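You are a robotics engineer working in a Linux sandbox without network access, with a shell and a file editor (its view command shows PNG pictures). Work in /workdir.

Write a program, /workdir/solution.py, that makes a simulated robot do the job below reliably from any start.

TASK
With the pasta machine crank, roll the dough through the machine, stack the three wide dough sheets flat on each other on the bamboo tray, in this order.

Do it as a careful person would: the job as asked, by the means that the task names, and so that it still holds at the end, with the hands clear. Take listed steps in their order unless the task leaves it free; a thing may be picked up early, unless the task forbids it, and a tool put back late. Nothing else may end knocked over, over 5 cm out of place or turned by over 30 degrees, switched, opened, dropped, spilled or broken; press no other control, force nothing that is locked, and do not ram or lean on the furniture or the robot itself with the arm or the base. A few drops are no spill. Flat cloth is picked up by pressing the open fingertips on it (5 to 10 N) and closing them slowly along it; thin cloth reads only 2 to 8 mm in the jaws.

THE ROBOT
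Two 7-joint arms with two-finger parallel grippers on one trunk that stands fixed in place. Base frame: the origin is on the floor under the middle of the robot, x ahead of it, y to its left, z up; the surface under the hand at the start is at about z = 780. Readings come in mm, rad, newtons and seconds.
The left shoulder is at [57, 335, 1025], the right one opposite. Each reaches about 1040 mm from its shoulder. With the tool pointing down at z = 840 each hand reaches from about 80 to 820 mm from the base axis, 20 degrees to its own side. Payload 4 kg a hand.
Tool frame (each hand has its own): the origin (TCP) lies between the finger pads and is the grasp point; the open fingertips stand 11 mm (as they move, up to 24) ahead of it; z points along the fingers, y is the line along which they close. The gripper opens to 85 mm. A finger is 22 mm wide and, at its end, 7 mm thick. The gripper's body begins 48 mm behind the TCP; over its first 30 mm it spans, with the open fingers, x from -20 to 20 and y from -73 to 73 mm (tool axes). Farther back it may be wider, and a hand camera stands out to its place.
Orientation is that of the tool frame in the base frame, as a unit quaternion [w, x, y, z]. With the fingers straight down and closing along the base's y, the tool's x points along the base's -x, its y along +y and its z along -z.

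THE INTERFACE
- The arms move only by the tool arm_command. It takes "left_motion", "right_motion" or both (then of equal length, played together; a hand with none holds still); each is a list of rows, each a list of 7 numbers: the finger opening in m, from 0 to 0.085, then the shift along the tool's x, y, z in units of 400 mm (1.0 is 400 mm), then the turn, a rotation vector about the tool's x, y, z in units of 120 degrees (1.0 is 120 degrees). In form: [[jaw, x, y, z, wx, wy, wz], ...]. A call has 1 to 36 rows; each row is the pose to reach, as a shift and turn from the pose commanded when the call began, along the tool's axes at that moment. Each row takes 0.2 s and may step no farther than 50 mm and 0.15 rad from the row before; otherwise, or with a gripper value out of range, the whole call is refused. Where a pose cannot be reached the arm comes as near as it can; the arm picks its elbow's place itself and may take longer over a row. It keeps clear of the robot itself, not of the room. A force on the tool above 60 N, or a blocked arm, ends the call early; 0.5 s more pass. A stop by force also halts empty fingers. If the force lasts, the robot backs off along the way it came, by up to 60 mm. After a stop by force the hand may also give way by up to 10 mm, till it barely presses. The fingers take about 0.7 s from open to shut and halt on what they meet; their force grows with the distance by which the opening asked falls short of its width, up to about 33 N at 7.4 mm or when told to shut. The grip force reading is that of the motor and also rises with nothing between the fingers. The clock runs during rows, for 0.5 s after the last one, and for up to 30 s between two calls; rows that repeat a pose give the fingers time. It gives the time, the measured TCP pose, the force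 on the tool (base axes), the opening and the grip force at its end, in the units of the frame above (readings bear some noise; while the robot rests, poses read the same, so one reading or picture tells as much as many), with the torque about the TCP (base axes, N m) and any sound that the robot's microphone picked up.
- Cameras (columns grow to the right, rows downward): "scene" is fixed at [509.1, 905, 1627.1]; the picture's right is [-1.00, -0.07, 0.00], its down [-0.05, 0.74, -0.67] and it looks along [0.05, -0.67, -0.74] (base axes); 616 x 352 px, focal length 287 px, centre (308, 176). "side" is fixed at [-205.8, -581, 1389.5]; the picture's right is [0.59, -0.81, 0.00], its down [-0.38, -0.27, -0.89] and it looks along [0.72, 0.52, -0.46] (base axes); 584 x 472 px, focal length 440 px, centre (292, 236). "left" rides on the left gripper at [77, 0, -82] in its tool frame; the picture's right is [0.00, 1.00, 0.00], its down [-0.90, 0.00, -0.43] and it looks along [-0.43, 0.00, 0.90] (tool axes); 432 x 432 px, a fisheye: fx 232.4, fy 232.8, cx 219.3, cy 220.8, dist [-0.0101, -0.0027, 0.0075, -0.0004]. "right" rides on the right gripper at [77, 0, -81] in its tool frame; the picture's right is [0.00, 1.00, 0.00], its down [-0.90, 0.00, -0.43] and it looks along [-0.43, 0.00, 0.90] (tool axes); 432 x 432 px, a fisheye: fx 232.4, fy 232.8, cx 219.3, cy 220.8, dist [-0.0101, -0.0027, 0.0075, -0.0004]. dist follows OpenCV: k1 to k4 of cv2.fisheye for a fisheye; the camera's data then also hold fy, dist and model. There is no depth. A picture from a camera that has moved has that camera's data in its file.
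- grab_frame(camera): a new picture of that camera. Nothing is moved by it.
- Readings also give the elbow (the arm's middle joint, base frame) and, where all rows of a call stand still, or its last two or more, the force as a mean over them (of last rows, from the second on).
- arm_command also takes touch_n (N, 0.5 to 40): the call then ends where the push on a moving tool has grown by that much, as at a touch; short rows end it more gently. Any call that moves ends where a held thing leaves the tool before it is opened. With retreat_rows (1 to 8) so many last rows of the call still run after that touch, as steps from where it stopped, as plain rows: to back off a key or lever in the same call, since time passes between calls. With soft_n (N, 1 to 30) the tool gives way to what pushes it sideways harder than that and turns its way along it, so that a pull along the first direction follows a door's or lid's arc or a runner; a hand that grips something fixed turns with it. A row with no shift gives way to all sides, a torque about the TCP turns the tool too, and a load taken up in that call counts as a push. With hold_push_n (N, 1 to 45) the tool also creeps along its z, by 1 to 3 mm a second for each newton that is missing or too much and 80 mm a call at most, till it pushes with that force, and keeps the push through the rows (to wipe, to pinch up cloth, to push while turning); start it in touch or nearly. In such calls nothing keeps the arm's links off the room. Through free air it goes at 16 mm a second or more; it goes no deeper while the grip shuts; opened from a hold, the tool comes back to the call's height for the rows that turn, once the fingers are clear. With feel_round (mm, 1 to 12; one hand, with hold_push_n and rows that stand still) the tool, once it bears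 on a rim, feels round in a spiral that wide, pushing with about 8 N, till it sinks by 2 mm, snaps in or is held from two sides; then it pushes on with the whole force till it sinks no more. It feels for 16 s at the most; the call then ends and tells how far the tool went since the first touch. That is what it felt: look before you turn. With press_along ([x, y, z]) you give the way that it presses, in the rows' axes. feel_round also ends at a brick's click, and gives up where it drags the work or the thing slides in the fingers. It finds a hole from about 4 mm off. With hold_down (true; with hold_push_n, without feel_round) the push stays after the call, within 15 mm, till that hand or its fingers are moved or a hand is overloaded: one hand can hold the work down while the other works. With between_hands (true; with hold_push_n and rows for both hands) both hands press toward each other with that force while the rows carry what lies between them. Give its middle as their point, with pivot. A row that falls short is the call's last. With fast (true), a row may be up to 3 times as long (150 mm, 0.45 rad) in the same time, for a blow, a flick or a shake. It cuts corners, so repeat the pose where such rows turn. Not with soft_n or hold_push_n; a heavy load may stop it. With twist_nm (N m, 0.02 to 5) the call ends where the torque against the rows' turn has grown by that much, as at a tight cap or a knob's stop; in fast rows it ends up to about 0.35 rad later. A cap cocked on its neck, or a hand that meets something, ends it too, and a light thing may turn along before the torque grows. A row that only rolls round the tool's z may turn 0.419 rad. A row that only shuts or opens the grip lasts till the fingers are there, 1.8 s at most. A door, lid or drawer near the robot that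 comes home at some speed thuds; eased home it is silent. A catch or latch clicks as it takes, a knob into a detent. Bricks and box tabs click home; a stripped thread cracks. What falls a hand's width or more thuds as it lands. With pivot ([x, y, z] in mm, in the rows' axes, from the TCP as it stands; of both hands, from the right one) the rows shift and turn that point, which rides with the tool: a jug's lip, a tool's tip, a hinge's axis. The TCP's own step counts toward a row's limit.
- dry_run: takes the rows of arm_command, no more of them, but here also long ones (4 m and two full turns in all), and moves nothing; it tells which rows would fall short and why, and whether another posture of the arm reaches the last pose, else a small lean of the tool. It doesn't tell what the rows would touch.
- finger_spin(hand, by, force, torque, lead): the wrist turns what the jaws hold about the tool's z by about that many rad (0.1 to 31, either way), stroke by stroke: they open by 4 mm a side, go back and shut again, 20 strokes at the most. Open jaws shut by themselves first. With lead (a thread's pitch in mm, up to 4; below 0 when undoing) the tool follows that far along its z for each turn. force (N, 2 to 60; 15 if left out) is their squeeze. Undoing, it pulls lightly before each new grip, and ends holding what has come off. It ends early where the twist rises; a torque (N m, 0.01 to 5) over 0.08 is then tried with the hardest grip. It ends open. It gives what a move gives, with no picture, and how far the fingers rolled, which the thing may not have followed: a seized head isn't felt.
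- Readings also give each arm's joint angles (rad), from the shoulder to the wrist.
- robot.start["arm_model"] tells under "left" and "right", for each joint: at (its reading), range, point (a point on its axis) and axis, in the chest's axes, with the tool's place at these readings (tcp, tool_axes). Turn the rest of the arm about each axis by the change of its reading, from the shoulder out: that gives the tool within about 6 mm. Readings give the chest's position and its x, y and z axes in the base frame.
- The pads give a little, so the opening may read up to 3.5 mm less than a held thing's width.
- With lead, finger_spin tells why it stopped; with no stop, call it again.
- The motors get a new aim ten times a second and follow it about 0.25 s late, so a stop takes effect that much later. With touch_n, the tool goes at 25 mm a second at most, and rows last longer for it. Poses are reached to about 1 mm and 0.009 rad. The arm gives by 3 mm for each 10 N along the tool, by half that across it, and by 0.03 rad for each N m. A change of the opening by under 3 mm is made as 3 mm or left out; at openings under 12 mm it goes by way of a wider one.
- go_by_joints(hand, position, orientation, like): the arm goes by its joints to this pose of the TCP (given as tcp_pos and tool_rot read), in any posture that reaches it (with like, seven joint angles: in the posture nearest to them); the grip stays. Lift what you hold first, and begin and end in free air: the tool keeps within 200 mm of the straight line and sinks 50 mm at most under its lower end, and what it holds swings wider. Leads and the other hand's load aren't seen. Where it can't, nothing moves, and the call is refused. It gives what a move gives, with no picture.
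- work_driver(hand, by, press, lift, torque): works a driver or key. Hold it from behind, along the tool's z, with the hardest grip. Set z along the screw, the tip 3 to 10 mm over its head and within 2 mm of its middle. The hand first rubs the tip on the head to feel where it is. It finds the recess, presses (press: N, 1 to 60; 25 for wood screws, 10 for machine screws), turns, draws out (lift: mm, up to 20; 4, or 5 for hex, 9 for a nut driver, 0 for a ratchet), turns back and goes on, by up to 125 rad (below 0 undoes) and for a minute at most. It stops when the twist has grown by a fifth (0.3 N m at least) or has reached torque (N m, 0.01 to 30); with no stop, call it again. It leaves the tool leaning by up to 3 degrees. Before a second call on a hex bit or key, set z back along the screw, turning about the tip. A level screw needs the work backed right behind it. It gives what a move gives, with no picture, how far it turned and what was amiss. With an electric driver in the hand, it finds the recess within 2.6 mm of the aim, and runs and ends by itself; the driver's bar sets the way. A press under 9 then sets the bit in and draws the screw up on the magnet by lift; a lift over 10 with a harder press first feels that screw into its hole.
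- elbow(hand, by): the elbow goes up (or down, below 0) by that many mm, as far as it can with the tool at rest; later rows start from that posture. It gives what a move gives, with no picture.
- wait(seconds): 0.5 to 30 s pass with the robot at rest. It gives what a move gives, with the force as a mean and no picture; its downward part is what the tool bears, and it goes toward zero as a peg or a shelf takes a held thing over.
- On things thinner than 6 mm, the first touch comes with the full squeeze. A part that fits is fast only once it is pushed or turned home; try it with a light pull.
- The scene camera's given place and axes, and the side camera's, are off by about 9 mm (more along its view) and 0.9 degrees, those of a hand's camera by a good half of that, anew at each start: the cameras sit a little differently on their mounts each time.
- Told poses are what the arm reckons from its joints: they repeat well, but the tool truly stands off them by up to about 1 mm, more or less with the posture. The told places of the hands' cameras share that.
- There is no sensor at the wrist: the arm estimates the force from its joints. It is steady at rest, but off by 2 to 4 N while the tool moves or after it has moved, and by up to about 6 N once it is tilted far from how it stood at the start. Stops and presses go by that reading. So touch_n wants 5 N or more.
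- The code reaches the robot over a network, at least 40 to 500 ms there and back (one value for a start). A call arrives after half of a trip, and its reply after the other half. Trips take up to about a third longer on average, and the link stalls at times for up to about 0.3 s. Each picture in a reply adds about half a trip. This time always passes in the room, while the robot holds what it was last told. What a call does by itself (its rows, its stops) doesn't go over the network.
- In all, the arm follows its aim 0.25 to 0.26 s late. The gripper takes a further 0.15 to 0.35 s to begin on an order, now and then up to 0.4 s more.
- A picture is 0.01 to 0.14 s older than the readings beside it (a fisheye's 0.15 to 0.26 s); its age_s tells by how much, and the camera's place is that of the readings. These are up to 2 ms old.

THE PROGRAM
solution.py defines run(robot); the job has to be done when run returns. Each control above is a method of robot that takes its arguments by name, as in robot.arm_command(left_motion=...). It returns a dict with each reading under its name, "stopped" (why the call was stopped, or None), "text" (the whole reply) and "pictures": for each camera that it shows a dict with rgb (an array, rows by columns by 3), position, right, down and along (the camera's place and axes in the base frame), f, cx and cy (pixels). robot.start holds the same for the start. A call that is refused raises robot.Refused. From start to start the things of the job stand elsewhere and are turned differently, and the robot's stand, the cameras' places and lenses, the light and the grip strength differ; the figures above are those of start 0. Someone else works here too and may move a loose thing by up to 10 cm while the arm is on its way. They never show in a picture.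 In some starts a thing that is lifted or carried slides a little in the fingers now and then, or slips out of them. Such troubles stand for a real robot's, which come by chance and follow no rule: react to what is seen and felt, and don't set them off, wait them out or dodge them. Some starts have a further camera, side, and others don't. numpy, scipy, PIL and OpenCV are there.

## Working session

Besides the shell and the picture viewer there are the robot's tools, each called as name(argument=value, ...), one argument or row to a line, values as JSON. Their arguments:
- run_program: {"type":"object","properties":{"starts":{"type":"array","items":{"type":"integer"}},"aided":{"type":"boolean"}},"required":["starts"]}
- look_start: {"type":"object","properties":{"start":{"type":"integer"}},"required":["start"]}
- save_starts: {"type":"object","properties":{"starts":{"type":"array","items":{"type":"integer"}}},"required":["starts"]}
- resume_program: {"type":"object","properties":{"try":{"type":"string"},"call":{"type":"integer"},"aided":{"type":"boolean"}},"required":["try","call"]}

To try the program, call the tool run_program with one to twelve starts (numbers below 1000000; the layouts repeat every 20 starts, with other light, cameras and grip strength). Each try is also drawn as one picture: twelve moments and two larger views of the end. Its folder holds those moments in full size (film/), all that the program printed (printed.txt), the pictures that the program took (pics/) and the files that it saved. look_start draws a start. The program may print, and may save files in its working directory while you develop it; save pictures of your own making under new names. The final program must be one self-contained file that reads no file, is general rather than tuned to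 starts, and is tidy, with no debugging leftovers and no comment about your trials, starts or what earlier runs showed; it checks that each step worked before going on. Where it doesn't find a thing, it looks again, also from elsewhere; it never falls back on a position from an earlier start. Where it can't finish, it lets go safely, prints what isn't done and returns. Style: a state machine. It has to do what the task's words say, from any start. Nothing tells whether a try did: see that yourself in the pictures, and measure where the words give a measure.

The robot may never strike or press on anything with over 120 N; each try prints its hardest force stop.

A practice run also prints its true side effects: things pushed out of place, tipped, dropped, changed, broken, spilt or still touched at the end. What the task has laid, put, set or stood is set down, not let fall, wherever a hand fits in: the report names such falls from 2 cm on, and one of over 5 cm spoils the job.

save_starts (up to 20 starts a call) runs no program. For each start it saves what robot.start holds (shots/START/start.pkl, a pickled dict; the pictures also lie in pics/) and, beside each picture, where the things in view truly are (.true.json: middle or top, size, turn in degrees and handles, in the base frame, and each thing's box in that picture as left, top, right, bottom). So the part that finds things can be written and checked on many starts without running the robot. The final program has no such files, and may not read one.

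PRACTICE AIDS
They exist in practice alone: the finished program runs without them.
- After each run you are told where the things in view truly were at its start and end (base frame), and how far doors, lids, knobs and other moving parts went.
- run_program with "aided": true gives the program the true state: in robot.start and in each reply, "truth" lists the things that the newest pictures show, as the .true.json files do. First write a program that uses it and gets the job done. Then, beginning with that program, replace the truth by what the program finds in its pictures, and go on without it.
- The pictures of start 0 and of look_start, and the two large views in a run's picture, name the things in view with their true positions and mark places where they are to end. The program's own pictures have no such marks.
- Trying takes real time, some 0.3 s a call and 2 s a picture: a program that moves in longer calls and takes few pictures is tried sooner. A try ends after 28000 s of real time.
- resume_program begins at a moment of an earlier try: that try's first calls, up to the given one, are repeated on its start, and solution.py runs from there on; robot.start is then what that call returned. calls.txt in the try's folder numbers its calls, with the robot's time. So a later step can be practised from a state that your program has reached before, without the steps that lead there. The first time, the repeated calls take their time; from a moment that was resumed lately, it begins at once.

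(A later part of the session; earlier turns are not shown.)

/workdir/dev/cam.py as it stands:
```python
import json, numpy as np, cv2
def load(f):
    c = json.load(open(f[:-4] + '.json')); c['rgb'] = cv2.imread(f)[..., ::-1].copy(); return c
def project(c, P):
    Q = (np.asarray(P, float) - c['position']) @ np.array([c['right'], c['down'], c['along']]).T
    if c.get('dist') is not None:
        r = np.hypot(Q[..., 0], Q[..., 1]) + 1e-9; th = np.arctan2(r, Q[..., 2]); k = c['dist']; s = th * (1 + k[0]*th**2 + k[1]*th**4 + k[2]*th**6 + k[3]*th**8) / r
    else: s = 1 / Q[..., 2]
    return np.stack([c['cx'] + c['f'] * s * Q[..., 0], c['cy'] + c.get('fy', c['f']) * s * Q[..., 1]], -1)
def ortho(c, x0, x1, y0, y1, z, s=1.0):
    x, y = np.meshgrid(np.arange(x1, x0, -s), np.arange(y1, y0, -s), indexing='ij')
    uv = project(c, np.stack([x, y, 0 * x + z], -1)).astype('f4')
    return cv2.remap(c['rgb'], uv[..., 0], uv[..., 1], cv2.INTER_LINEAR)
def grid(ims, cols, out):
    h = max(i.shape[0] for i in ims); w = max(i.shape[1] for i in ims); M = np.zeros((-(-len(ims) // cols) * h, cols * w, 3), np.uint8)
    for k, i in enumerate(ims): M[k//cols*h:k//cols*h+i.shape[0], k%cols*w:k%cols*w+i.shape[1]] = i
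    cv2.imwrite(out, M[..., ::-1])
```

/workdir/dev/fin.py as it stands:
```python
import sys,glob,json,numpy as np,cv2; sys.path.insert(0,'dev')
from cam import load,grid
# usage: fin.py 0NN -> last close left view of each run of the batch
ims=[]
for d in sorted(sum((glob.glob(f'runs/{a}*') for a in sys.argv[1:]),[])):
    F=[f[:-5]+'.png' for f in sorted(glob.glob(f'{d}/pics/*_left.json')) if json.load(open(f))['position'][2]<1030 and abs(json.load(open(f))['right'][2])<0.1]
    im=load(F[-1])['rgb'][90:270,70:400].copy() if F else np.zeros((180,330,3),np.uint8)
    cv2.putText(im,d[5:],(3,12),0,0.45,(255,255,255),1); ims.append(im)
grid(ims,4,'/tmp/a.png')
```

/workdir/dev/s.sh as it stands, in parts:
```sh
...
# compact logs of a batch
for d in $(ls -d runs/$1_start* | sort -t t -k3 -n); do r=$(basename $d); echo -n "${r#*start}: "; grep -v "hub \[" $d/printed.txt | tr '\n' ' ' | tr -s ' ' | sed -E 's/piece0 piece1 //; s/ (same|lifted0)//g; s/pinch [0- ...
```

```bash
cd /workdir && python3 dev/lint.py dev/main.py; diff dev/main_v3.py dev/main.py | grep -c '^[<>]'; sed -n '/def watch_from_aside/,/def confirm_sheet/p;/def at_fold/,/def lift/p' dev/main.py | head -80
```

```text
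unused def run
129
    def watch_from_aside(self):
        axes = turn(self.way, -20) @ turn(Z, yaw_of(self.way) + 90) @ CAMERA_OUT
        pose = by_tips(self.on_stack(-20, 150, 210), axes, WIDE_OPEN)
        self.left.move(pose, pose)

    def watch_tray(self):
        """Makes sure that nobody has moved the tray. Then the left hand stands aside and watches the stack."""
        if not unchanged(self.tray_view, self.left.look(), self.on_stack(70, 0)):
            self.choose_spot()
        self.watch_from_aside()
        self.tray_view = self.left.look()
        return self.confirm_sheet

    def confirm_sheet(self):
    def at_fold(self, jaw, height, along=0.0):
        """The pose with the lowest corner of the fingertips that high above the table."""
        arm, axis = self.right, self.sheet.axis
        axes = arm.over(self.fold, jaw, yaw_of(axis), arm.tilt_for(self.fold + 8 * Z, WRIST_REACH + 7)).axes
        return by_tips(self.fold + along * axis + (height + abs(axes[2, :2]) @ [11, 7]) * Z, axes, jaw)

    def gather(self, span, shift):
        """Presses the open fingertips on the sheet and closes them slowly, so that a fold rises between them.
        At the end they still press on it lightly."""
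        arm = self.right

        def fingers(jaw, height):
            return self.at_fold(jaw, height, -shift * (jaw - FOLD_SPAN) / (span - FOLD_SPAN))

        arm.move(fingers(span, 7), step=20)
        arm.attempt(fingers(span, -6), step=2, touch_n=5)
        height = arm.measured.tcp[2] - fingers(span, 0).tcp[2]
        arm.play([fingers(jaw, height) for jaw in np.arange(FOLD_SPAN, span, 3.4)[::-1]],
                 hold_push_n=6, press_along=(-arm.aim.axes[2]).tolist())
        arm.play([arm.aim._replace(tcp=arm.aim.tcp + 2 * Z)] * 2)

    def pinch(self):
        arm, axis = self.right, self.sheet.axis
        hover = arm.over(self.fold - PINCH_SHIFT * axis + 45 * Z, PINCH_SPAN, yaw_of(axis))
        arm.move(hover, hover)
        self.gather(PINCH_SPAN, PINCH_SHIFT)
        return self.grip

    def grip(self):
        """Tightens no more than it must, as a hard grip makes the dough cling to the fingers. From then on it
        asks for just under the opening reached, so that the fingers stay as they are."""
        arm = self.right
        for gap in GAPS:
            arm.jaws(gap - 0.3 * self.regrips)
            if arm.measured.jaw < (5.6 if arm.squeeze > 1.8 else 5.1) and arm.squeeze > 0.9:
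                arm.play([arm.aim._replace(jaw=max(arm.measured.jaw - 0.6, THICKNESS))] * 4)
                if arm.squeeze < 8:
                    return self.lift
            arm.jaws(FOLD_SPAN)
        return self.regrip

    def lift(self):
```

run_program(
  starts=[172,175,169,135,83,145,101,112],
  aided=true,
)

```text
start 172: the program ran to its end; ended at 213 s after 95 calls; force stops 0; side effects: none; picture: runs/055_start172/film.png
truly, at the start (base frame, mm): pasta machine crank middle [503.0, -495.0, 871.0], turned to -0.0 degrees (shut 0.0, open 360.0); flattened dough piece middle [532.0, -547.0, 901.0]; dough sheet middle [804.0, -276.0, 782.0]; dough sheet middle [740.0, -286.0, 782.0]; dough sheet middle [676.0, -285.0, 782.0]; bamboo tray middle [695.0, 449.0, 796.0], turned -97.0 degrees; purple spatula middle [522.0, -296.0, 784.0], turned -151.0 degrees; dough lump middle [616.0, 74.0, 827.0]; floury dough bowl middle [608.0, 58.0, 827.0], turned -90.0 degrees; plain roller middle [566.0, -548.0, 880.0], turned to -0.0 degrees (shut 0.0, open 360.0)
truly, at the end (base frame, mm): pasta machine crank middle [503.0, -495.0, 871.0], turned to -0.0 degrees (shut 0.0, open 360.0); flattened dough piece middle [532.0, -547.0, 901.0]; dough sheet middle [578.0, 426.0, 799.0]; dough sheet middle [573.0, 413.0, 795.0]; dough sheet middle [577.0, 419.0, 792.0]; bamboo tray middle [695.0, 449.0, 796.0], turned -97.0 degrees; thickness dial middle [668.0, -536.0, 880.0], turned to 45.0 degrees (shut 0.0, open 270.0); pepper packet middle [813.0, -526.0, 820.0]; purple spatula middle [522.0, -296.0, 784.0], turned -151.0 degrees; baking powder lid middle [750.0, -585.0, 884.0], turned 100.0 degrees; margarine lid middle [865.0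, -563.0, 866.0], turned -65.0 degrees; dough ball middle [864.0, -93.0, 795.0]; baking powder tub middle [750.0, -585.0, 835.0], turned 100.0 degrees; plain roller middle [566.0, -548.0, 880.0], turned to -0.0 degrees (shut 0.0, open 360.0); margarine tub middle [865.0, -563.0, 826.0], turned -65.0 degrees; blue plastic basin middle [814.0, -586.0, 829.0], turned -90.0 degrees
truly, parts that move: pasta machine crank turns from 0 (shut) to 360 (open) degrees: -0 at the start, -0 to -0 on the way, -0 at the end; plain roller turns from 0 (shut) to 360 (open) degrees: -0 at the start, -0 to -0 on the way, -0 at the end; right wide noodle roller turns from 0 (shut) to 360 (open) degrees: 0 at the start, 0 to 0 on the way, 0 at the end; left fine noodle roller turns from 0 (shut) to 360 (open) degrees: 0 at the start, 0 to 0 on the way, 0 at the end; right fine noodle roller turns from 0 (shut) to 360 (open) degrees: 0 at the start, 0 to 0 on the way, 0 at the end; thickness dial turns from 0 (shut) to 270 (open) degrees: 45 at the start, 45 to 45 on the way, 45 at the end; left wide noodle roller turns from 0 (shut) to 360 (open) degrees: 0 at the start, 0 to 0 on the way, 0 at the end

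start 175: the program ran to its end; ended at 224 s after 96 calls; force stops 0; side effects: none; picture: runs/055_start175/film.png
truly, at the start (base frame, mm): pasta machine crank middle [503.0, -495.0, 871.0], turned to -0.0 degrees (shut 0.0, open 360.0); flattened dough piece middle [532.0, -547.0, 901.0]; dough sheet middle [804.0, -276.0, 782.0]; dough sheet middle [740.0, -286.0, 782.0]; dough sheet middle [676.0, -285.0, 782.0]; bamboo tray middle [723.0, 479.0, 796.0], turned -90.0 degrees; purple spatula middle [522.0, -296.0, 784.0], turned -151.0 degrees; dough lump middle [616.0, 74.0, 827.0]; floury dough bowl middle [608.0, 58.0, 827.0], turned -90.0 degrees; plain roller middle [566.0, -548.0, 880.0], turned to -0.0 degrees (shut 0.0, open 360.0)
truly, at the end (base frame, mm): pasta machine crank middle [503.0, -495.0, 871.0], turned to -0.0 degrees (shut 0.0, open 360.0); flattened dough piece middle [532.0, -547.0, 901.0]; dough sheet middle [604.0, 437.0, 799.0]; dough sheet middle [594.0, 424.0, 795.0]; dough sheet middle [595.0, 427.0, 792.0]; bamboo tray middle [723.0, 479.0, 796.0], turned -90.0 degrees; thickness dial middle [668.0, -536.0, 880.0], turned to 45.0 degrees (shut 0.0, open 270.0); pepper packet middle [813.0, -526.0, 820.0]; purple spatula middle [522.0, -296.0, 784.0], turned -151.0 degrees; baking powder lid middle [750.0, -585.0, 884.0], turned 100.0 degrees; margarine lid middle [865.0, -563.0, 866.0], turned -65.0 degrees; baking powder tub middle [750.0, -585.0, 835.0], turned 100.0 degrees; dough ball middle [864.0, -93.0, 795.0]; plain roller middle [566.0, -548.0, 880.0], turned to -0.0 degrees (shut 0.0, open 360.0); margarine tub middle [865.0, -563.0, 826.0], turned -65.0 degrees; blue plastic basin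 middle [814.0, -586.0, 829.0], turned -90.0 degrees
truly, parts that move: pasta machine crank turns from 0 (shut) to 360 (open) degrees: -0 at the start, -0 to -0 on the way, -0 at the end; plain roller turns from 0 (shut) to 360 (open) degrees: -0 at the start, -0 to -0 on the way, -0 at the end; left wide noodle roller turns from 0 (shut) to 360 (open) degrees: 0 at the start, 0 to 0 on the way, 0 at the end; right wide noodle roller turns from 0 (shut) to 360 (open) degrees: 0 at the start, 0 to 0 on the way, 0 at the end; left fine noodle roller turns from 0 (shut) to 360 (open) degrees: 0 at the start, 0 to 0 on the way, 0 at the end; right fine noodle roller turns from 0 (shut) to 360 (open) degrees: 0 at the start, 0 to 0 on the way, 0 at the end; thickness dial turns from 0 (shut) to 270 (open) degrees: 45 at the start, 45 to 45 on the way, 45 at the end

start 169: the program ran to its end; ended at 265 s after 108 calls; force stops 0; side effects: none; picture: runs/055_start169/film.png
truly, at the start (base frame, mm): pasta machine crank middle [503.0, -395.0, 871.0], turned to -0.0 degrees (shut 0.0, open 360.0); flattened dough piece middle [532.0, -447.0, 901.0]; dough sheet middle [804.0, -176.0, 782.0]; dough sheet middle [740.0, -185.0, 782.0]; dough sheet middle [676.0, -185.0, 782.0]; bamboo tray middle [672.0, 536.0, 796.0], turned -86.0 degrees; dough lump middle [616.0, 174.0, 827.0]; floury dough bowl middle [608.0, 158.0, 827.0], turned -90.0 degrees; purple spatula middle [522.0, -196.0, 784.0], turned -151.0 degrees; dough ball middle [797.0, 205.0, 797.0]; plain roller middle [566.0, -448.0, 880.0], turned to -0.0 degrees (shut 0.0, open 360.0); dough ball middle [811.0, 157.0, 797.0]; left wide noodle roller middle [563.0, -499.0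, 887.0], turned to 0.0 degrees (shut 0.0, open 360.0); dough ball middle [853.0, 211.0, 796.0]; thickness dial middle [668.0, -436.0, 880.0], turned to 45.0 degrees (shut 0.0, open 270.0); right wide noodle roller middle [562.0, -516.0, 887.0], turned to 0.0 degrees (shut 0.0, open 360.0)
truly, at the end (base frame, mm): pasta machine crank middle [503.0, -395.0, 871.0], turned to -0.0 degrees (shut 0.0, open 360.0); flattened dough piece middle [532.0, -447.0, 901.0]; dough sheet middle [556.0, 469.0, 799.0]; dough sheet middle [548.0, 457.0, 795.0]; dough sheet middle [554.0, 463.0, 792.0]; bamboo tray middle [672.0, 536.0, 796.0], turned -86.0 degrees; thickness dial middle [668.0, -436.0, 880.0], turned to 45.0 degrees (shut 0.0, open 270.0); pepper packet middle [813.0, -426.0, 820.0]; purple spatula middle [522.0, -196.0, 784.0], turned -151.0 degrees; baking powder lid middle [750.0, -485.0, 884.0], turned 100.0 degrees; margarine lid middle [865.0, -462.0, 866.0], turned -65.0 degrees; baking powder tub middle [750.0, -485.0, 835.0], turned 100.0 degrees; dough ball middle [864.0, 7.0, 795.0]; plain roller middle [566.0, -448.0, 880.0], turned to -0.0 degrees (shut 0.0, open 360.0); margarine tub middle [865.0, -462.0, 826.0], turned -65.0 degrees; blue plastic basin middle [814.0, -486.0, 829.0], turned -90.0 degrees
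truly, parts that move: pasta machine crank turns from 0 (shut) to 360 (open) degrees: -0 at the start, -0 to -0 on the way, -0 at the end; plain roller turns from 0 (shut) to 360 (open) degrees: -0 at the start, -0 to -0 on the way, -0 at the end; left wide noodle roller turns from 0 (shut) to 360 (open) degrees: 0 at the start, 0 to 0 on the way, 0 at the end; thickness dial turns from 0 (shut) to 270 (open) degrees: 45 at the start, 45 to 45 on the way, 45 at the end; right wide noodle roller turns from 0 (shut) to 360 (open) degrees: 0 at the start, 0 to 0 on the way, 0 at the end; left fine noodle roller turns from 0 (shut) to 360 (open) degrees: 0 at the start, 0 to 0 on the way, 0 at the end; right fine noodle roller turns from 0 (shut) to 360 (open) degrees: 0 at the start, 0 to 0 on the way, 0 at the end

start 135: the program ran to its end; ended at 250 s after 106 calls; force stops 1, the hardest at 61 N; side effects: none; picture: runs/055_start135/film.png
truly, at the start (base frame, mm): pasta machine crank middle [503.0, -495.0, 871.0], turned to -0.0 degrees (shut 0.0, open 360.0); flattened dough piece middle [532.0, -547.0, 901.0]; dough sheet middle [804.0, -276.0, 782.0]; dough sheet middle [740.0, -285.0, 782.0]; dough sheet middle [676.0, -285.0, 782.0]; bamboo tray middle [723.0, 479.0, 796.0], turned -90.0 degrees; dough lump middle [616.0, 74.0, 827.0]; floury dough bowl middle [608.0, 58.0, 827.0], turned -90.0 degrees; purple spatula middle [522.0, -296.0, 784.0], turned -151.0 degrees; plain roller middle [566.0, -548.0, 880.0], turned to -0.0 degrees (shut 0.0, open 360.0)
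truly, at the end (base frame, mm): pasta machine crank middle [503.0, -495.0, 871.0], turned to -0.0 degrees (shut 0.0, open 360.0); flattened dough piece middle [532.0, -547.0, 901.0]; dough sheet middle [533.0, 416.0, 808.0]; dough sheet middle [581.0, 405.0, 795.0]; dough sheet middle [587.0, 408.0, 792.0]; bamboo tray middle [723.0, 479.0, 796.0], turned -90.0 degrees; rested dough strip middle [845.0, 415.0, 791.0], its own corners [[756.0, 429.0, 790.0], [757.0, 398.0, 790.0], [934.0, 401.0, 791.0], [933.0, 432.0, 791.0]], 100% lying open; dough lump middle [616.0, 74.0, 827.0]; rested dough strip middle [849.0, 339.0, 791.0], its own corners [[767.0, 357.0, 791.0], [766.0, 328.0, 791.0], [932.0, 321.0, 790.0], [932.0, 350.0, 791.0]], 100% lying open; rested dough strip middle [856.0, 453.0, 791.0], its own corners [[777.0, 468.0, 790.0], [777.0, 441.0, 791.0], [935.0, 438.0, 791.0], [935.0, 464.0, 791.0]], 100% lying open; rested dough strip middle [860.0, 377.0, 791.0], its own corners [[786.0, 390.0, 790.0], [786.0, 365.0, 790.0], [935.0, 363.0, 790.0], [934.0, 389.0, 790.0]], 100% lying open; floury dough bowl middle [608.0, 58.0, 827.0], turned -90.0 degrees; rolling pin middle [710.0, 735.0, 808.0], turned 0.0 degrees; dough ball middle [797.0, 105.0, 797.0]
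truly, parts that move: pasta machine crank turns from 0 (shut) to 360 (open) degrees: -0 at the start, -0 to -0 on the way, -0 at the end; plain roller turns from 0 (shut) to 360 (open) degrees: -0 at the start, -0 to -0 on the way, -0 at the end; right wide noodle roller turns from 0 (shut) to 360 (open) degrees: 0 at the start, 0 to 0 on the way, 0 at the end; left fine noodle roller turns from 0 (shut) to 360 (open) degrees: 0 at the start, 0 to 0 on the way, 0 at the end; right fine noodle roller turns from 0 (shut) to 360 (open) degrees: 0 at the start, 0 to 0 on the way, 0 at the end; thickness dial turns from 0 (shut) to 270 (open) degrees: 45 at the start, 45 to 45 on the way, 45 at the end; left wide noodle roller turns from 0 (shut) to 360 (open) degrees: 0 at the start, 0 to 0 on the way, 0 at the end

start 83: the program ran to its end; ended at 231 s after 95 calls; force stops 0; side effects: none; picture: runs/055_start83/film.png
truly, at the start (base frame, mm): pasta machine crank middle [503.0, -445.0, 871.0], turned to -0.0 degrees (shut 0.0, open 360.0); flattened dough piece middle [532.0, -497.0, 901.0]; dough sheet middle [804.0, -226.0, 782.0]; dough sheet middle [740.0, -236.0, 782.0]; dough sheet middle [676.0, -235.0, 782.0]; bamboo tray middle [727.0, 509.0, 796.0], turned -92.0 degrees; dough lump middle [616.0, 124.0, 827.0]; floury dough bowl middle [608.0, 108.0, 827.0], turned -90.0 degrees; purple spatula middle [522.0, -246.0, 784.0], turned -151.0 degrees; plain roller middle [566.0, -498.0, 880.0], turned to -0.0 degrees (shut 0.0, open 360.0); thickness dial middle [668.0, -486.0, 880.0], turned to 45.0 degrees (shut 0.0, open 270.0)
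truly, at the end (base frame, mm): pasta machine crank middle [503.0, -445.0, 871.0], turned to -0.0 degrees (shut 0.0, open 360.0); flattened dough piece middle [532.0, -497.0, 901.0]; dough sheet middle [588.0, 462.0, 799.0]; dough sheet middle [589.0, 451.0, 795.0]; dough sheet middle [586.0, 448.0, 792.0]; bamboo tray middle [727.0, 509.0, 796.0], turned -92.0 degrees; thickness dial middle [668.0, -486.0, 880.0], turned to 45.0 degrees (shut 0.0, open 270.0); pepper packet middle [813.0, -476.0, 820.0]; purple spatula middle [522.0, -246.0, 784.0], turned -151.0 degrees; baking powder lid middle [750.0, -535.0, 884.0], turned 100.0 degrees; margarine lid middle [865.0, -513.0, 866.0], turned -65.0 degrees; dough ball middle [864.0, -43.0, 795.0]; baking powder tub middle [750.0, -535.0, 835.0], turned 100.0 degrees; plain roller middle [566.0, -498.0, 880.0], turned to -0.0 degrees (shut 0.0, open 360.0); margarine tub middle [865.0, -513.0, 826.0], turned -65.0 degrees; blue plastic basin middle [814.0, -536.0, 829.0], turned -90.0 degrees
truly, parts that move: pasta machine crank turns from 0 (shut) to 360 (open) degrees: -0 at the start, -0 to -0 on the way, -0 at the end; plain roller turns from 0 (shut) to 360 (open) degrees: -0 at the start, -0 to -0 on the way, -0 at the end; thickness dial turns from 0 (shut) to 270 (open) degrees: 45 at the start, 45 to 45 on the way, 45 at the end; right wide noodle roller turns from 0 (shut) to 360 (open) degrees: 0 at the start, 0 to 0 on the way, 0 at the end; left fine noodle roller turns from 0 (shut) to 360 (open) degrees: 0 at the start, 0 to 0 on the way, 0 at the end; right fine noodle roller turns from 0 (shut) to 360 (open) degrees: 0 at the start, 0 to 0 on the way, 0 at the end; left wide noodle roller turns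 from 0 (shut) to 360 (open) degrees: 0 at the start, 0 to 0 on the way, 0 at the end

start 145: the program ran to its end; ended at 281 s after 108 calls; force stops 0; side effects: none; picture: runs/055_start145/film.png
truly, at the start (base frame, mm): pasta machine crank middle [503.0, -595.0, 871.0], turned to -0.0 degrees (shut 0.0, open 360.0); flattened dough piece middle [532.0, -647.0, 901.0]; dough sheet middle [804.0, -376.0, 782.0]; dough sheet middle [740.0, -385.0, 782.0]; dough sheet middle [676.0, -385.0, 782.0]; bamboo tray middle [678.0, 338.0, 796.0], turned -87.0 degrees; purple spatula middle [522.0, -396.0, 784.0], turned -151.0 degrees; dough lump middle [616.0, -26.0, 827.0]; floury dough bowl middle [608.0, -42.0, 827.0], turned -90.0 degrees; plain roller middle [566.0, -648.0, 880.0], turned to -0.0 degrees (shut 0.0, open 360.0); thickness dial middle [668.0, -636.0, 880.0], turned to 45.0 degrees (shut 0.0, open 270.0); left wide noodle roller middle [563.0, -699.0, 887.0], turned to 0.0 degrees (shut 0.0, open 360.0); right wide noodle roller middle [562.0, -716.0, 887.0], turned to 0.0 degrees (shut 0.0, open 360.0); left fine noodle roller middle [561.0, -735.0, 887.0], turned to 0.0 degrees (shut 0.0, open 360.0); right fine noodle roller middle [560.0, -752.0, 887.0], turned to 0.0 degrees (shut 0.0, open 360.0)
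truly, at the end (base frame, mm): pasta machine crank middle [503.0, -595.0, 871.0], turned to -0.0 degrees (shut 0.0, open 360.0); flattened dough piece middle [532.0, -647.0, 901.0]; dough sheet middle [595.0, 314.0, 799.0]; dough sheet middle [594.0, 301.0, 795.0]; dough sheet middle [589.0, 299.0, 792.0]; bamboo tray middle [678.0, 338.0, 796.0], turned -87.0 degrees; thickness dial middle [668.0, -636.0, 880.0], turned to 45.0 degrees (shut 0.0, open 270.0); pepper packet middle [813.0, -626.0, 820.0]; baking powder lid middle [750.0, -685.0, 884.0], turned 100.0 degrees; purple spatula middle [522.0, -396.0, 784.0], turned -151.0 degrees; margarine lid middle [865.0, -662.0, 866.0], turned -65.0 degrees; baking powder tub middle [750.0, -685.0, 835.0], turned 100.0 degrees; dough ball middle [864.0, -193.0, 795.0]; margarine tub middle [865.0, -662.0, 826.0], turned -65.0 degrees; plain roller middle [566.0, -648.0, 880.0], turned to -0.0 degrees (shut 0.0, open 360.0); blue plastic basin middle [814.0, -686.0, 829.0], turned -90.0 degrees
truly, parts that move: pasta machine crank turns from 0 (shut) to 360 (open) degrees: -0 at the start, -0 to -0 on the way, -0 at the end; plain roller turns from 0 (shut) to 360 (open) degrees: -0 at the start, -0 to -0 on the way, -0 at the end; thickness dial turns from 0 (shut) to 270 (open) degrees: 45 at the start, 45 to 45 on the way, 45 at the end; left wide noodle roller turns from 0 (shut) to 360 (open) degrees: 0 at the start, 0 to 0 on the way, 0 at the end; right wide noodle roller turns from 0 (shut) to 360 (open) degrees: 0 at the start, 0 to 0 on the way, 0 at the end; left fine noodle roller turns from 0 (shut) to 360 (open) degrees: 0 at the start, 0 to 0 on the way, 0 at the end; right fine noodle roller turns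 from 0 (shut) to 360 (open) degrees: 0 at the start, 0 to 0 on the way, 0 at the end

start 101: the program ran to its end; ended at 221 s after 107 calls; force stops 0; side effects: none; picture: runs/055_start101/film.png
truly, at the start (base frame, mm): pasta machine crank middle [503.0, -495.0, 871.0], turned to -0.0 degrees (shut 0.0, open 360.0); flattened dough piece middle [532.0, -547.0, 901.0]; dough sheet middle [804.0, -276.0, 782.0]; dough sheet middle [740.0, -286.0, 782.0]; dough sheet middle [676.0, -285.0, 782.0]; bamboo tray middle [636.0, 440.0, 796.0], turned -83.0 degrees; dough lump middle [616.0, 74.0, 827.0]; floury dough bowl middle [608.0, 58.0, 827.0], turned -90.0 degrees; purple spatula middle [522.0, -296.0, 784.0], turned -151.0 degrees; dough ball middle [797.0, 105.0, 797.0]; dough ball middle [811.0, 57.0, 797.0]
truly, at the end (base frame, mm): pasta machine crank middle [503.0, -495.0, 871.0], turned to -0.0 degrees (shut 0.0, open 360.0); flattened dough piece middle [532.0, -547.0, 901.0]; dough sheet middle [556.0, 406.0, 798.0]; dough sheet middle [558.0, 397.0, 795.0]; dough sheet middle [561.0, 403.0, 792.0]; bamboo tray middle [636.0, 440.0, 796.0], turned -83.0 degrees; thickness dial middle [668.0, -536.0, 880.0], turned to 45.0 degrees (shut 0.0, open 270.0); pepper packet middle [813.0, -526.0, 820.0]; purple spatula middle [522.0, -296.0, 784.0], turned -151.0 degrees; baking powder lid middle [750.0, -585.0, 884.0], turned 100.0 degrees; margarine lid middle [865.0, -563.0, 866.0], turned -65.0 degrees; baking powder tub middle [750.0, -585.0, 835.0], turned 100.0 degrees; dough ball middle [864.0, -93.0, 795.0]; plain roller middle [566.0, -548.0, 880.0], turned to -0.0 degrees (shut 0.0, open 360.0); margarine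 tub middle [865.0, -563.0, 826.0], turned -65.0 degrees; blue plastic basin middle [814.0, -586.0, 829.0], turned -90.0 degrees
truly, parts that move: pasta machine crank turns from 0 (shut) to 360 (open) degrees: -0 at the start, -0 to -0 on the way, -0 at the end; plain roller turns from 0 (shut) to 360 (open) degrees: -0 at the start, -0 to -0 on the way, -0 at the end; left wide noodle roller turns from 0 (shut) to 360 (open) degrees: 0 at the start, 0 to 0 on the way, 0 at the end; right wide noodle roller turns from 0 (shut) to 360 (open) degrees: 0 at the start, 0 to 0 on the way, 0 at the end; left fine noodle roller turns from 0 (shut) to 360 (open) degrees: 0 at the start, 0 to 0 on the way, 0 at the end; right fine noodle roller turns from 0 (shut) to 360 (open) degrees: 0 at the start, 0 to 0 on the way, 0 at the end; thickness dial turns from 0 (shut) to 270 (open) degrees: 45 at the start, 45 to 45 on the way, 45 at the end

start 112: the program ran to its end; ended at 235 s after 95 calls; force stops 0; side effects: none; picture: runs/055_start112/film.png
truly, at the start (base frame, mm): pasta machine crank middle [503.0, -495.0, 871.0], turned to -0.0 degrees (shut 0.0, open 360.0); flattened dough piece middle [532.0, -547.0, 901.0]; dough sheet middle [804.0, -276.0, 782.0]; dough sheet middle [740.0, -286.0, 782.0]; dough sheet middle [676.0, -285.0, 782.0]; bamboo tray middle [695.0, 449.0, 796.0], turned -97.0 degrees; dough lump middle [616.0, 74.0, 827.0]; floury dough bowl middle [608.0, 58.0, 827.0], turned -90.0 degrees; purple spatula middle [522.0, -296.0, 784.0], turned -151.0 degrees; plain roller middle [566.0, -548.0, 880.0], turned to -0.0 degrees (shut 0.0, open 360.0); left wide noodle roller middle [563.0, -600.0, 887.0],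 turned to 0.0 degrees (shut 0.0, open 360.0); thickness dial middle [668.0, -536.0, 880.0], turned to 45.0 degrees (shut 0.0, open 270.0); dough ball middle [797.0, 105.0, 797.0]; right wide noodle roller middle [562.0, -617.0, 887.0], turned to 0.0 degrees (shut 0.0, open 360.0); rested dough strip middle [804.0, 294.0, 791.0], its own corners [[724.0, 322.0, 791.0], [720.0, 294.0, 791.0], [884.0, 267.0, 790.0], [888.0, 296.0, 791.0]], 100% lying open; left fine noodle roller middle [561.0, -635.0, 887.0], turned to 0.0 degrees (shut 0.0, open 360.0)
truly, at the end (base frame, mm): pasta machine crank middle [503.0, -495.0, 871.0], turned to -0.0 degrees (shut 0.0, open 360.0); flattened dough piece middle [532.0, -547.0, 901.0]; dough sheet middle [576.0, 426.0, 799.0]; dough sheet middle [571.0, 415.0, 795.0]; dough sheet middle [574.0, 418.0, 792.0]; bamboo tray middle [695.0, 449.0, 796.0], turned -97.0 degrees; thickness dial middle [668.0, -536.0, 880.0], turned to 45.0 degrees (shut 0.0, open 270.0); pepper packet middle [813.0, -526.0, 820.0]; purple spatula middle [522.0, -296.0, 784.0], turned -151.0 degrees; baking powder lid middle [750.0, -585.0, 884.0], turned 100.0 degrees; margarine lid middle [865.0, -563.0, 866.0], turned -65.0 degrees; dough ball middle [864.0, -93.0, 795.0]; baking powder tub middle [750.0, -585.0, 835.0], turned 100.0 degrees; plain roller middle [566.0, -548.0, 880.0], turned to -0.0 degrees (shut 0.0, open 360.0); margarine tub middle [865.0, -563.0, 826.0], turned -65.0 degrees; blue plastic basin middle [814.0, -586.0, 829.0], turned -90.0 degrees
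truly, parts that move: pasta machine crank turns from 0 (shut) to 360 (open) degrees: -0 at the start, -0 to -0 on the way, -0 at the end; plain roller turns from 0 (shut) to 360 (open) degrees: -0 at the start, -0 to -0 on the way, -0 at the end; left wide noodle roller turns from 0 (shut) to 360 (open) degrees: 0 at the start, 0 to 0 on the way, 0 at the end; thickness dial turns from 0 (shut) to 270 (open) degrees: 45 at the start, 45 to 45 on the way, 45 at the end; right wide noodle roller turns from 0 (shut) to 360 (open) degrees: 0 at the start, 0 to 0 on the way, 0 at the end; left fine noodle roller turns from 0 (shut) to 360 (open) degrees: 0 at the start, 0 to 0 on the way, 0 at the end; right fine noodle roller turns from 0 (shut) to 360 (open) degrees: 0 at the start, 0 to 0 on the way, 0 at the end
```

```bash
cd /workdir; for d in runs/055_start*; do echo $d; grep -v '^hub' $d/printed.txt | tr -s ' ' | grep -v '^ *$' | sed -E 's/ wall[0-9]+//; s/same //; s/lifted0 //; s/Not done: the dough was not seen to come through the machine//'; done; python3 dev/fin.py 055
```

```text
runs/055_start101
piece1 hub [ 337.2 -506.7 880. ] spoke [ 4.9 76.5 -31.9] yaw -3.7 cam [ 2.9 -4.9 0. ]
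tray err [-2. 3.] tilt 16
pinch 13.4/1.1 [5.4]4.8/3.1 lift 3.8/1.6 carry 3.8/1.2 lay 19.8/0.1 #34 wit top21 [-22 -17 183 194] stack[219 56] che top10 [-25 -24 183 194] t97.4
pinch 11.2/0.8 [5.4]5.8/2.6 [5.0]5.1/1.4 [4.4]5.1/1.3 [3.8]4.8/2.3 lift 4.5/1.1 carry 4.5/0.8 lay 20.5/0.0 #66 wit top22 [ -5 -1 175 177] stack[220 58] che top13 [ -5 0 175 177] t157.9
pinch 14.4/0.3 [5.4]5.8/2.4 [5.0]5.1/1.0 [4.4]5.1/1.7 [3.8]5.1/2.3 lift 4.8/1.1 carry 4.5/1.0 lay 19.5/0.1 #98 wit top28 [ 0 12 159 178] stack[217 67] che top17 [ 1 14 159 179] t218.4
The dough is rolled and the sheets are stacked.
runs/055_start112
piece1 hub [ 336.9 -507.6 880. ] spoke [ 4.7 76.9 -30.8] yaw -3.5 cam [-3.5 -2. 0. ]
tray err [-4.1 0.1] tilt 22
pinch 12.5/0.2 [5.4]4.3/4.0 lift 3.5/2.1 carry 3.5/1.8 lay 19.7/0.0 #34 wit top23 [-25 -21 166 173] stack[201 58] che top11 [-23 -13 161 173] t110.0
pinch 12.8/0.8 [5.4]3.2/4.3 lift 2.9/2.7 carry 2.9/2.5 lay 19.7/0.1 #60 wit top34 [ -5 -3 156 158] stack[203 59] che top17 [ -1 3 156 158] t171.3
pinch 12.8/0.6 [5.4]3.2/4.1 lift 3.2/2.1 carry 2.9/2.2 lay 20.0/0.1 #86 wit top36 [ 12 17 150 167] stack[201 66] che top21 [ 13 21 150 167] t232.2
The dough is rolled and the sheets are stacked.
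runs/055_start135
piece1 hub [ 337.2 -507.1 880. ] spoke [ 5.2 76.7 -31.2] yaw -3.8 cam [ 3.6 -1. 0. ]
tray err [-5. 12.] tilt 26
pinch 13.1/0.6 [5.4]3.2/4.9 lift 3.2/3.4 carry 2.9/2.8 lay 20.0/0.2 #34 wit top22 [-26 -26 160 172] stack[198 57] che top12 [-27 -27 160 172] t106.8
pinch 12.5/1.1 [5.4]3.5/4.1 lift 2.9/1.7 carry 2.9/1.5 lay 19.5/0.0 #60 wit top24 [-18 -4 143 153] stack[201 58] che top15 [-17 -3 143 153] t166.2
pinch 13.1/0.4 [5.4]2.4/11.8 lift 2.9/4.1 carry 2.4/2.5 lay 20.3/0.7 #86 lifted1570 wit top40 [ -9 -6 143 167] lifted1375 wit top34 [-12 -8 118 146] << row 5 the force on the tool passed it>> << row 7 the held thing left the tool; t>> Not done: the left arm was held up (stopped in row 5 (left hand): the force on the tool passed its limit at 61 N (the readings are from after the stop); the commanded pose is now the measured one); only 2 of 3 sheets are stacked
Sheet 3 clung to the fingers; its held end may be creased.
runs/055_start145
piece1 hub [ 339.2 -606.7 880. ] spoke [ 3.9 76.6 -31.7] yaw -2.9 cam [ 0.5 -0.2 0. ]
tray err [-8.1 -0.3] tilt 5
pinch 13.2/0.3 [5.4]3.5/3.9 lift 3.2/2.9 carry 2.7/1.6 lay 20.0/0.1 #34 lifted39 wit top19 [-24 -17 174 184] stack[212 59] che top10 [-25 -24 174 184] t106.5
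pinch 13.2/0.4 [5.4]4.1/3.9 lift 3.5/1.9 carry 3.2/1.5 lay 20.5/0.1 #60 lifted17 wit top28 [ 1 4 183 186] stack[218 61] che top14 [ 1 6 174 184] t171.2
pinch 12.7/0.4 [5.4]3.5/5.6 lift 2.7/3.3 carry 2.7/2.8 lay 19.7/0.1 #86 lifted1295 wit top32 [ 19 21 175 191] lifted32 wit top27 [ 20 25 175 191] stack[217 69] che top20 [ 20 24 175 191] t278.2
The dough is rolled and the sheets are stacked.
Sheet 3 clung to the fingers; its held end may be creased.
runs/055_start169
piece1 hub [ 335.2 -407.7 880. ] spoke [ 5.7 76.1 -32.6] yaw -4.3 cam [-6.9 -4.6 0. ]
tray err [-6.8 -5. ] tilt 26
pinch 14.1/0.4 [5.4]4.9/2.0 lift 4.6/1.3 carry 4.6/0.7 lay 20.1/0.0 #34 wit top20 [-23 -17 165 175] stack[216 63] che top9 [-26 -23 171 175] t105.2
pinch 13.7/0.5 [5.4]4.2/3.1 lift 3.4/1.1 carry 3.4/1.4 lay 20.5/0.1 #60 wit top31 [ -3 0 155 157] stack[217 66] che top16 [ -4 0 155 157] t165.4
pinch 13.7/0.3 [5.4]4.6/3.1 lift 3.4/1.2 carry 3.4/1.2 lay 19.8/0.0 #86 lifted804 wit top25 [ -3 -1 151 164] wit top20 [ -3 -2 151 164] stack[216 65] che top19 [ -3 -2 151 164] t262.6
The dough is rolled and the sheets are stacked.
Sheet 3 clung to the fingers; its held end may be creased.
runs/055_start172
piece1 hub [ 337.6 -506.6 880. ] spoke [ 4.8 76.1 -32.8] yaw -3.6 cam [-7.2 3.4 0. ]
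tray err [-3.8 -2.5] tilt 22
pinch 12.0/0.7 [5.4]4.0/4.5 lift 3.6/3.2 carry 3.2/2.4 lay 20.4/0.1 #34 wit top21 [-21 -19 163 175] stack[203 59] che top10 [-21 -9 163 175] t100.5
pinch 12.7/0.5 [5.4]4.4/3.4 lift 4.0/1.6 carry 3.6/0.9 lay 19.6/0.0 #60 wit top30 [-14 -10 158 160] stack[203 60] che top16 [-13 -6 148 158] t155.5
pinch 12.7/0.5 [5.4]4.4/2.4 lift 4.0/1.3 carry 3.6/1.2 lay 19.6/0.0 #86 wit top31 [ 14 17 152 169] stack[201 67] che top18 [ 17 18 153 171] t210.7
The dough is rolled and the sheets are stacked.
runs/055_start175
piece1 hub [ 336.5 -507.7 880. ] spoke [ 5.4 76.5 -31.8] yaw -4.1 cam [ 2.3 -4.4 0. ]
tray err [-7. 10.] tilt 25
pinch 13.6/0.2 [5.4]4.1/3.6 lift 3.7/1.8 carry 3.1/1.9 lay 20.4/0.2 #34 wit top23 [-25 -24 159 174] stack[197 59] che top11 [-26 -25 159 174] t105.1
pinch 13.9/0.1 [5.4]4.8/1.9 lift 4.4/1.5 carry 4.4/0.9 lay 20.4/0.0 #60 wit top31 [ -3 -2 148 158] stack[199 61] che top16 [ -5 -3 148 158] t162.5
pinch 13.9/0.1 [5.4]4.8/2.7 lift 4.4/0.9 carry 4.4/0.7 lay 20.1/0.1 #87 wit top30 [ 8 20 153 173] stack[197 65] che top19 [ 9 19 153 173] t221.4
The dough is rolled and the sheets are stacked.
runs/055_start83
piece1 hub [ 337.2 -458.2 880. ] spoke [ 5.5 76.5 -31.8] yaw -4.1 cam [2.5 5.1 0. ]
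tray err [-8. 7.7] tilt 30
pinch 13.2/0.1 [5.4]4.0/4.2 lift 3.2/2.9 carry 3.2/2.3 lay 20.0/0.1 #34 wit top21 [-31 -29 140 152] stack[189 62] che top11 [-31 -17 140 152] t108.2
pinch 12.8/0.7 [5.4]4.8/3.0 lift 4.4/1.2 carry 4.4/1.5 lay 20.0/0.0 #60 wit top22 [ -6 -3 135 146] stack[191 62] che top13 [ -6 1 135 146] t168.4
pinch 12.8/0.7 [5.4]3.6/4.5 lift 3.2/2.6 carry 3.2/3.0 lay 19.6/0.0 #86 wit top30 [ -2 11 132 153] stack[191 71] che top18 [ -2 11 133 153] t228.5
The dough is rolled and the sheets are stacked.
```

View /tmp/a.png

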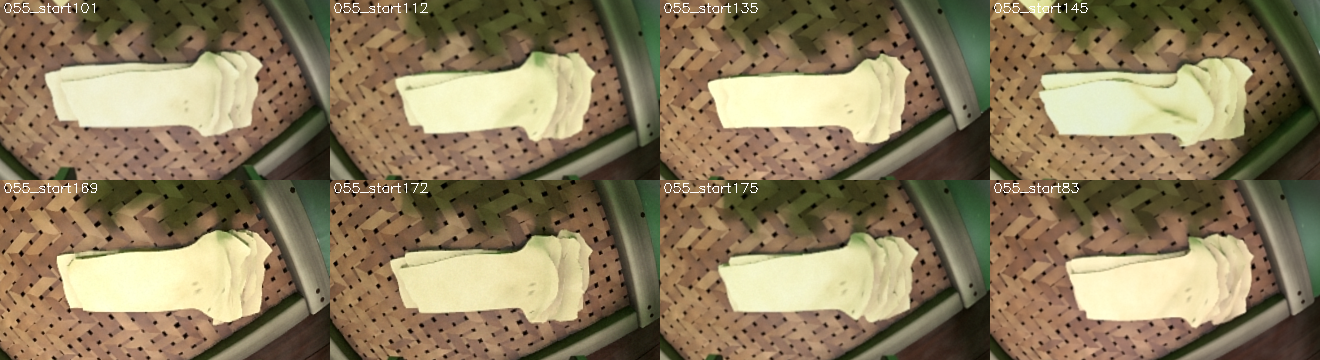

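```bash
cd /workdir; cat dev/res3.py dev/e25.py; cat dev/cam.py | head -30; for s in 135 145 169; do ls runs/055_start$s/pics/*.png | tail -9 | xargs -n1 basename | tr '\n' ' '; echo; done; sed -n 66,90p runs/055_start169/calls.txt | tr '\n' ';'
```

```text
def resumed(robot, stacked):
    j = Job(robot); j.stacked = stacked; j.rolled = True
    j.way = unit(level(j.left.aim.axes[:, 0])); j.spot = np.zeros(3)
    j.spot = at_height(j.left.tips - j.on_stack(-20, 150, 210), TRAY_FLOOR)
    j.fold = at_height(j.right.tips, 780); axis = unit(level(-j.right.aim.axes[:, 1])); head = j.fold - 58 * axis
    j.sheet = Sheet(head, head + LENGTH * axis, axis); j.right.aim = j.at_fold(8, 3.5)
    j.tray_view = robot.start['pictures']['left']
    return j
def inspect(j, sgn=1):
    a, l = j.right, j.left; yaw0 = yaw_of(j.way)
    P = np.array([470, 130, 1100.])
    def rp(yaw): return by_tips(P - sgn * 46 * (turn(Z, yaw) @ Y), turn(Z, yaw) @ CAMERA_OUT, 85)
    zt = unit(np.array([0.0, -1, -0.15])); xt = unit(np.cross(zt, Z)) * -1; axes = np.column_stack([xt, np.cross(zt, xt), zt])
    a.jaws(85); a.look(); a.move(a.over(j.on_stack(0, 200), 85, yaw0), rp(0), step=45)
    l.jaws(10); l.swing(Pose(P + 12 * Z - axes @ [87, 0, 45], axes, 10))
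    for yaw in (0, 45, 90, 135, -45, -90, -135):
        if a.attempt(rp(yaw / 2), rp(yaw), rp(yaw), step=45): l.look()
def run(robot):
    try: run_(Spy(robot))
    except Exception: print(traceback.format_exc()[-600:])
    raise SystemExit('probe only')
LENGTH = 195.8
def run_(robot):
    j = resumed(robot, 2); a = j.right; state = j.grip
    while state.__name__ not in ('flatten', 'strip_fingers', 'find_sheet', 'regrip'):
        n = state.__name__; state = state(); print(n, f'{a.measured.jaw}/{a.squeeze}', end=' ')
    if state.__name__ == 'strip_fingers': inspect(j)
import json, numpy as np, cv2
def load(f):
    c = json.load(open(f[:-4] + '.json')); c['rgb'] = cv2.imread(f)[..., ::-1].copy(); return c
def project(c, P):
    Q = (np.asarray(P, float) - c['position']) @ np.array([c['right'], c['down'], c['along']]).T
    if c.get('dist') is not None:
        r = np.hypot(Q[..., 0], Q[..., 1]) + 1e-9; th = np.arctan2(r, Q[..., 2]); k = c['dist']; s = th * (1 + k[0]*th**2 + k[1]*th**4 + k[2]*th**6 + k[3]*th**8) / r
    else: s = 1 / Q[..., 2]
    return np.stack([c['cx'] + c['f'] * s * Q[..., 0], c['cy'] + c.get('fy', c['f']) * s * Q[..., 1]], -1)
def ortho(c, x0, x1, y0, y1, z, s=1.0):
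    x, y = np.meshgrid(np.arange(x1, x0, -s), np.arange(y1, y0, -s), indexing='ij')
    uv = project(c, np.stack([x, y, 0 * x + z], -1)).astype('f4')
    return cv2.remap(c['rgb'], uv[..., 0], uv[..., 1], cv2.INTER_LINEAR)
def grid(ims, cols, out):
    h = max(i.shape[0] for i in ims); w = max(i.shape[1] for i in ims); M = np.zeros((-(-len(ims) // cols) * h, cols * w, 3), np.uint8)
    for k, i in enumerate(ims): M[k//cols*h:k//cols*h+i.shape[0], k%cols*w:k%cols*w+i.shape[1]] = i
    cv2.imwrite(out, M[..., ::-1])
064_right.png 081_left.png 089_left.png 091_right.png 092_left.png 094_left.png 097_right.png 112_left.png 123_left.png 
081_left.png 089_left.png 091_right.png 092_left.png 094_left.png 097_right.png 112_left.png 123_left.png 136_left.png 
081_left.png 089_left.png 091_right.png 092_left.png 094_left.png 096_right.png 112_left.png 123_left.png 135_left.png 
66 161.6 s arm_command;67 165.4 s arm_command;68 165.6 s grab_frame;69 167.3 s arm_command;70 167.6 s grab_frame;71 168.1 s grab_frame;72 171.8 s arm_command;73 172.0 s grab_frame;74 173.7 s arm_command;75 174.0 s grab_frame;76 175.8 s arm_command;77 177.0 s arm_command;78 179.0 s arm_command;79 182.3 s arm_command;80 183.5 s arm_command;81 184.9 s arm_command;82 186.4 s arm_command;83 190.2 s arm_command;84 196.7 s arm_command;85 200.5 s arm_command;86 201.8 s arm_command;87 204.4 s arm_command;88 204.7 s grab_frame;89 208.0 s arm_command;90 210.9 s arm_command;
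```

```bash
cd /workdir && python3 - <<'EOF'
import sys; sys.path.insert(0,'dev')
from cam import *
ims=[]
for s in (135,145,169):
    im=load(f'runs/055_start{s}/pics/112_left.png')['rgb']
    ims.append(cv2.resize(im[110:290,130:310],None,fx=2.6,fy=2.6,interpolation=cv2.INTER_CUBIC))
grid(ims,3,'/tmp/a.png')
EOF
cat runs/055_start169/pics/096_right.true.json 2>/dev/null | python3 -c "
import json,sys
d=json.load(sys.stdin); d=d if isinstance(d,list) else d['things']
for t in d:
    if t['name']=='dough sheet': print(t)" ; python3 - <<'EOF'
import json,glob
f=sorted(glob.glob('/workdir/shots/*/pics/*scene*.true.json'))[0]; d=json.load(open(f)); d=d if isinstance(d,list) else d['things']
for t in d:
    if t['name']=='dough sheet': print(f,t)
EOF
```

```text
/workdir/shots/0/pics/000_scene.true.json {'name': 'dough sheet', 'centre': [804.0, -276.0, 782.0], 'corners': [[832.0, -367.0, 782.0], [824.0, -171.0, 782.0], [779.0, -185.0, 781.0], [774.0, -359.0, 782.0]], 'top_z': 783.0, 'box': [252, 101, 269, 125]}
/workdir/shots/0/pics/000_scene.true.json {'name': 'dough sheet', 'centre': [740.0, -286.0, 782.0], 'corners': [[766.0, -372.0, 781.0], [767.0, -182.0, 781.0], [723.0, -180.0, 781.0], [708.0, -372.0, 781.0]], 'top_z': 783.0, 'box': [265, 100, 282, 125]}
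/workdir/shots/0/pics/000_scene.true.json {'name': 'dough sheet', 'centre': [676.0, -285.0, 782.0], 'corners': [[703.0, -182.0, 781.0], [649.0, -191.0, 781.0], [636.0, -373.0, 782.0], [702.0, -380.0, 781.0]], 'top_z': 783.0, 'box': [278, 100, 296, 125]}Traceback (most recent call last):
  File "<string>", line 3, in <module>
    d=json.load(sys.stdin); d=d if isinstance(d,list) else d['things']
    return loads(fp.read(),
        cls=cls, object_hook=object_hook,
        parse_float=parse_float, parse_int=parse_int,
        parse_constant=parse_constant, object_pairs_hook=object_pairs_hook, **kw)
    return _default_decoder.decode(s)
           ~~~~~~~~~~~~~~~~~~~~~~~^^^
    obj, end = self.raw_decode(s, idx=_w(s, 0).end())
               ~~~~~~~~~~~~~~~^^^^^^^^^^^^^^^^^^^^^^^
    raise JSONDecodeError("Expecting value", s, err.value) from None
json.decoder.JSONDecodeError: Expecting value: line 1 column 1 (char 0)
```

View /tmp/a.png

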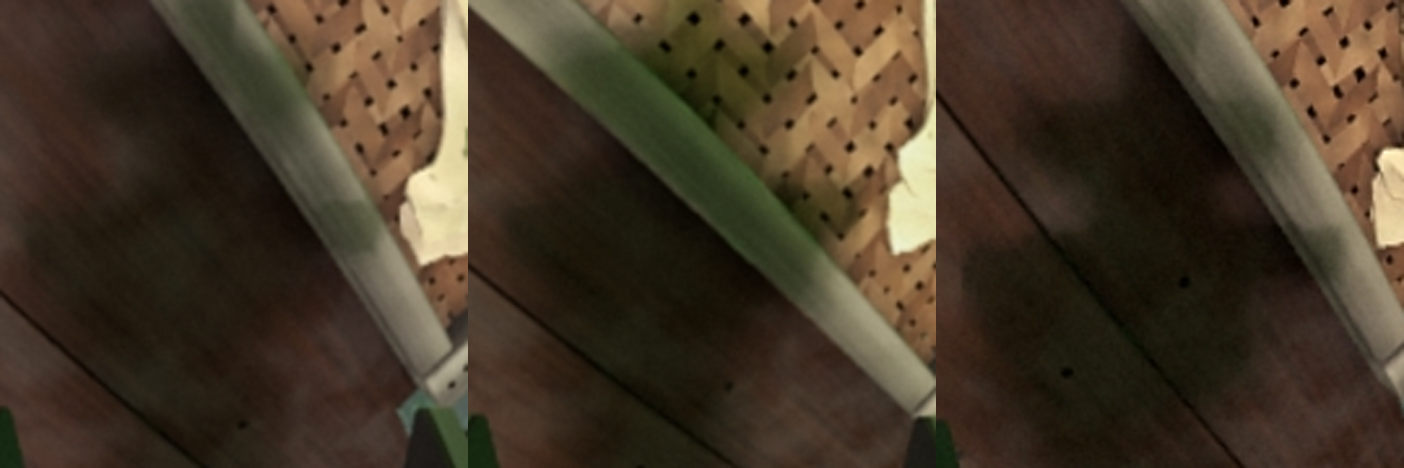

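```bash
cd /workdir && python3 - <<'EOF'
import sys; sys.path.insert(0,'dev')
from cam import *
ims=[]
for s in (135,145,169):
    im=load(f'runs/055_start{s}/pics/112_left.png')['rgb']
    im=(255*(im/255.)**0.7).astype('u1')
    ims.append(cv2.resize(im[60:220,230:380],None,fx=2.6,fy=2.6,interpolation=cv2.INTER_CUBIC))
grid(ims,3,'/tmp/a.png')
EOF
```

```text
(no output)
```

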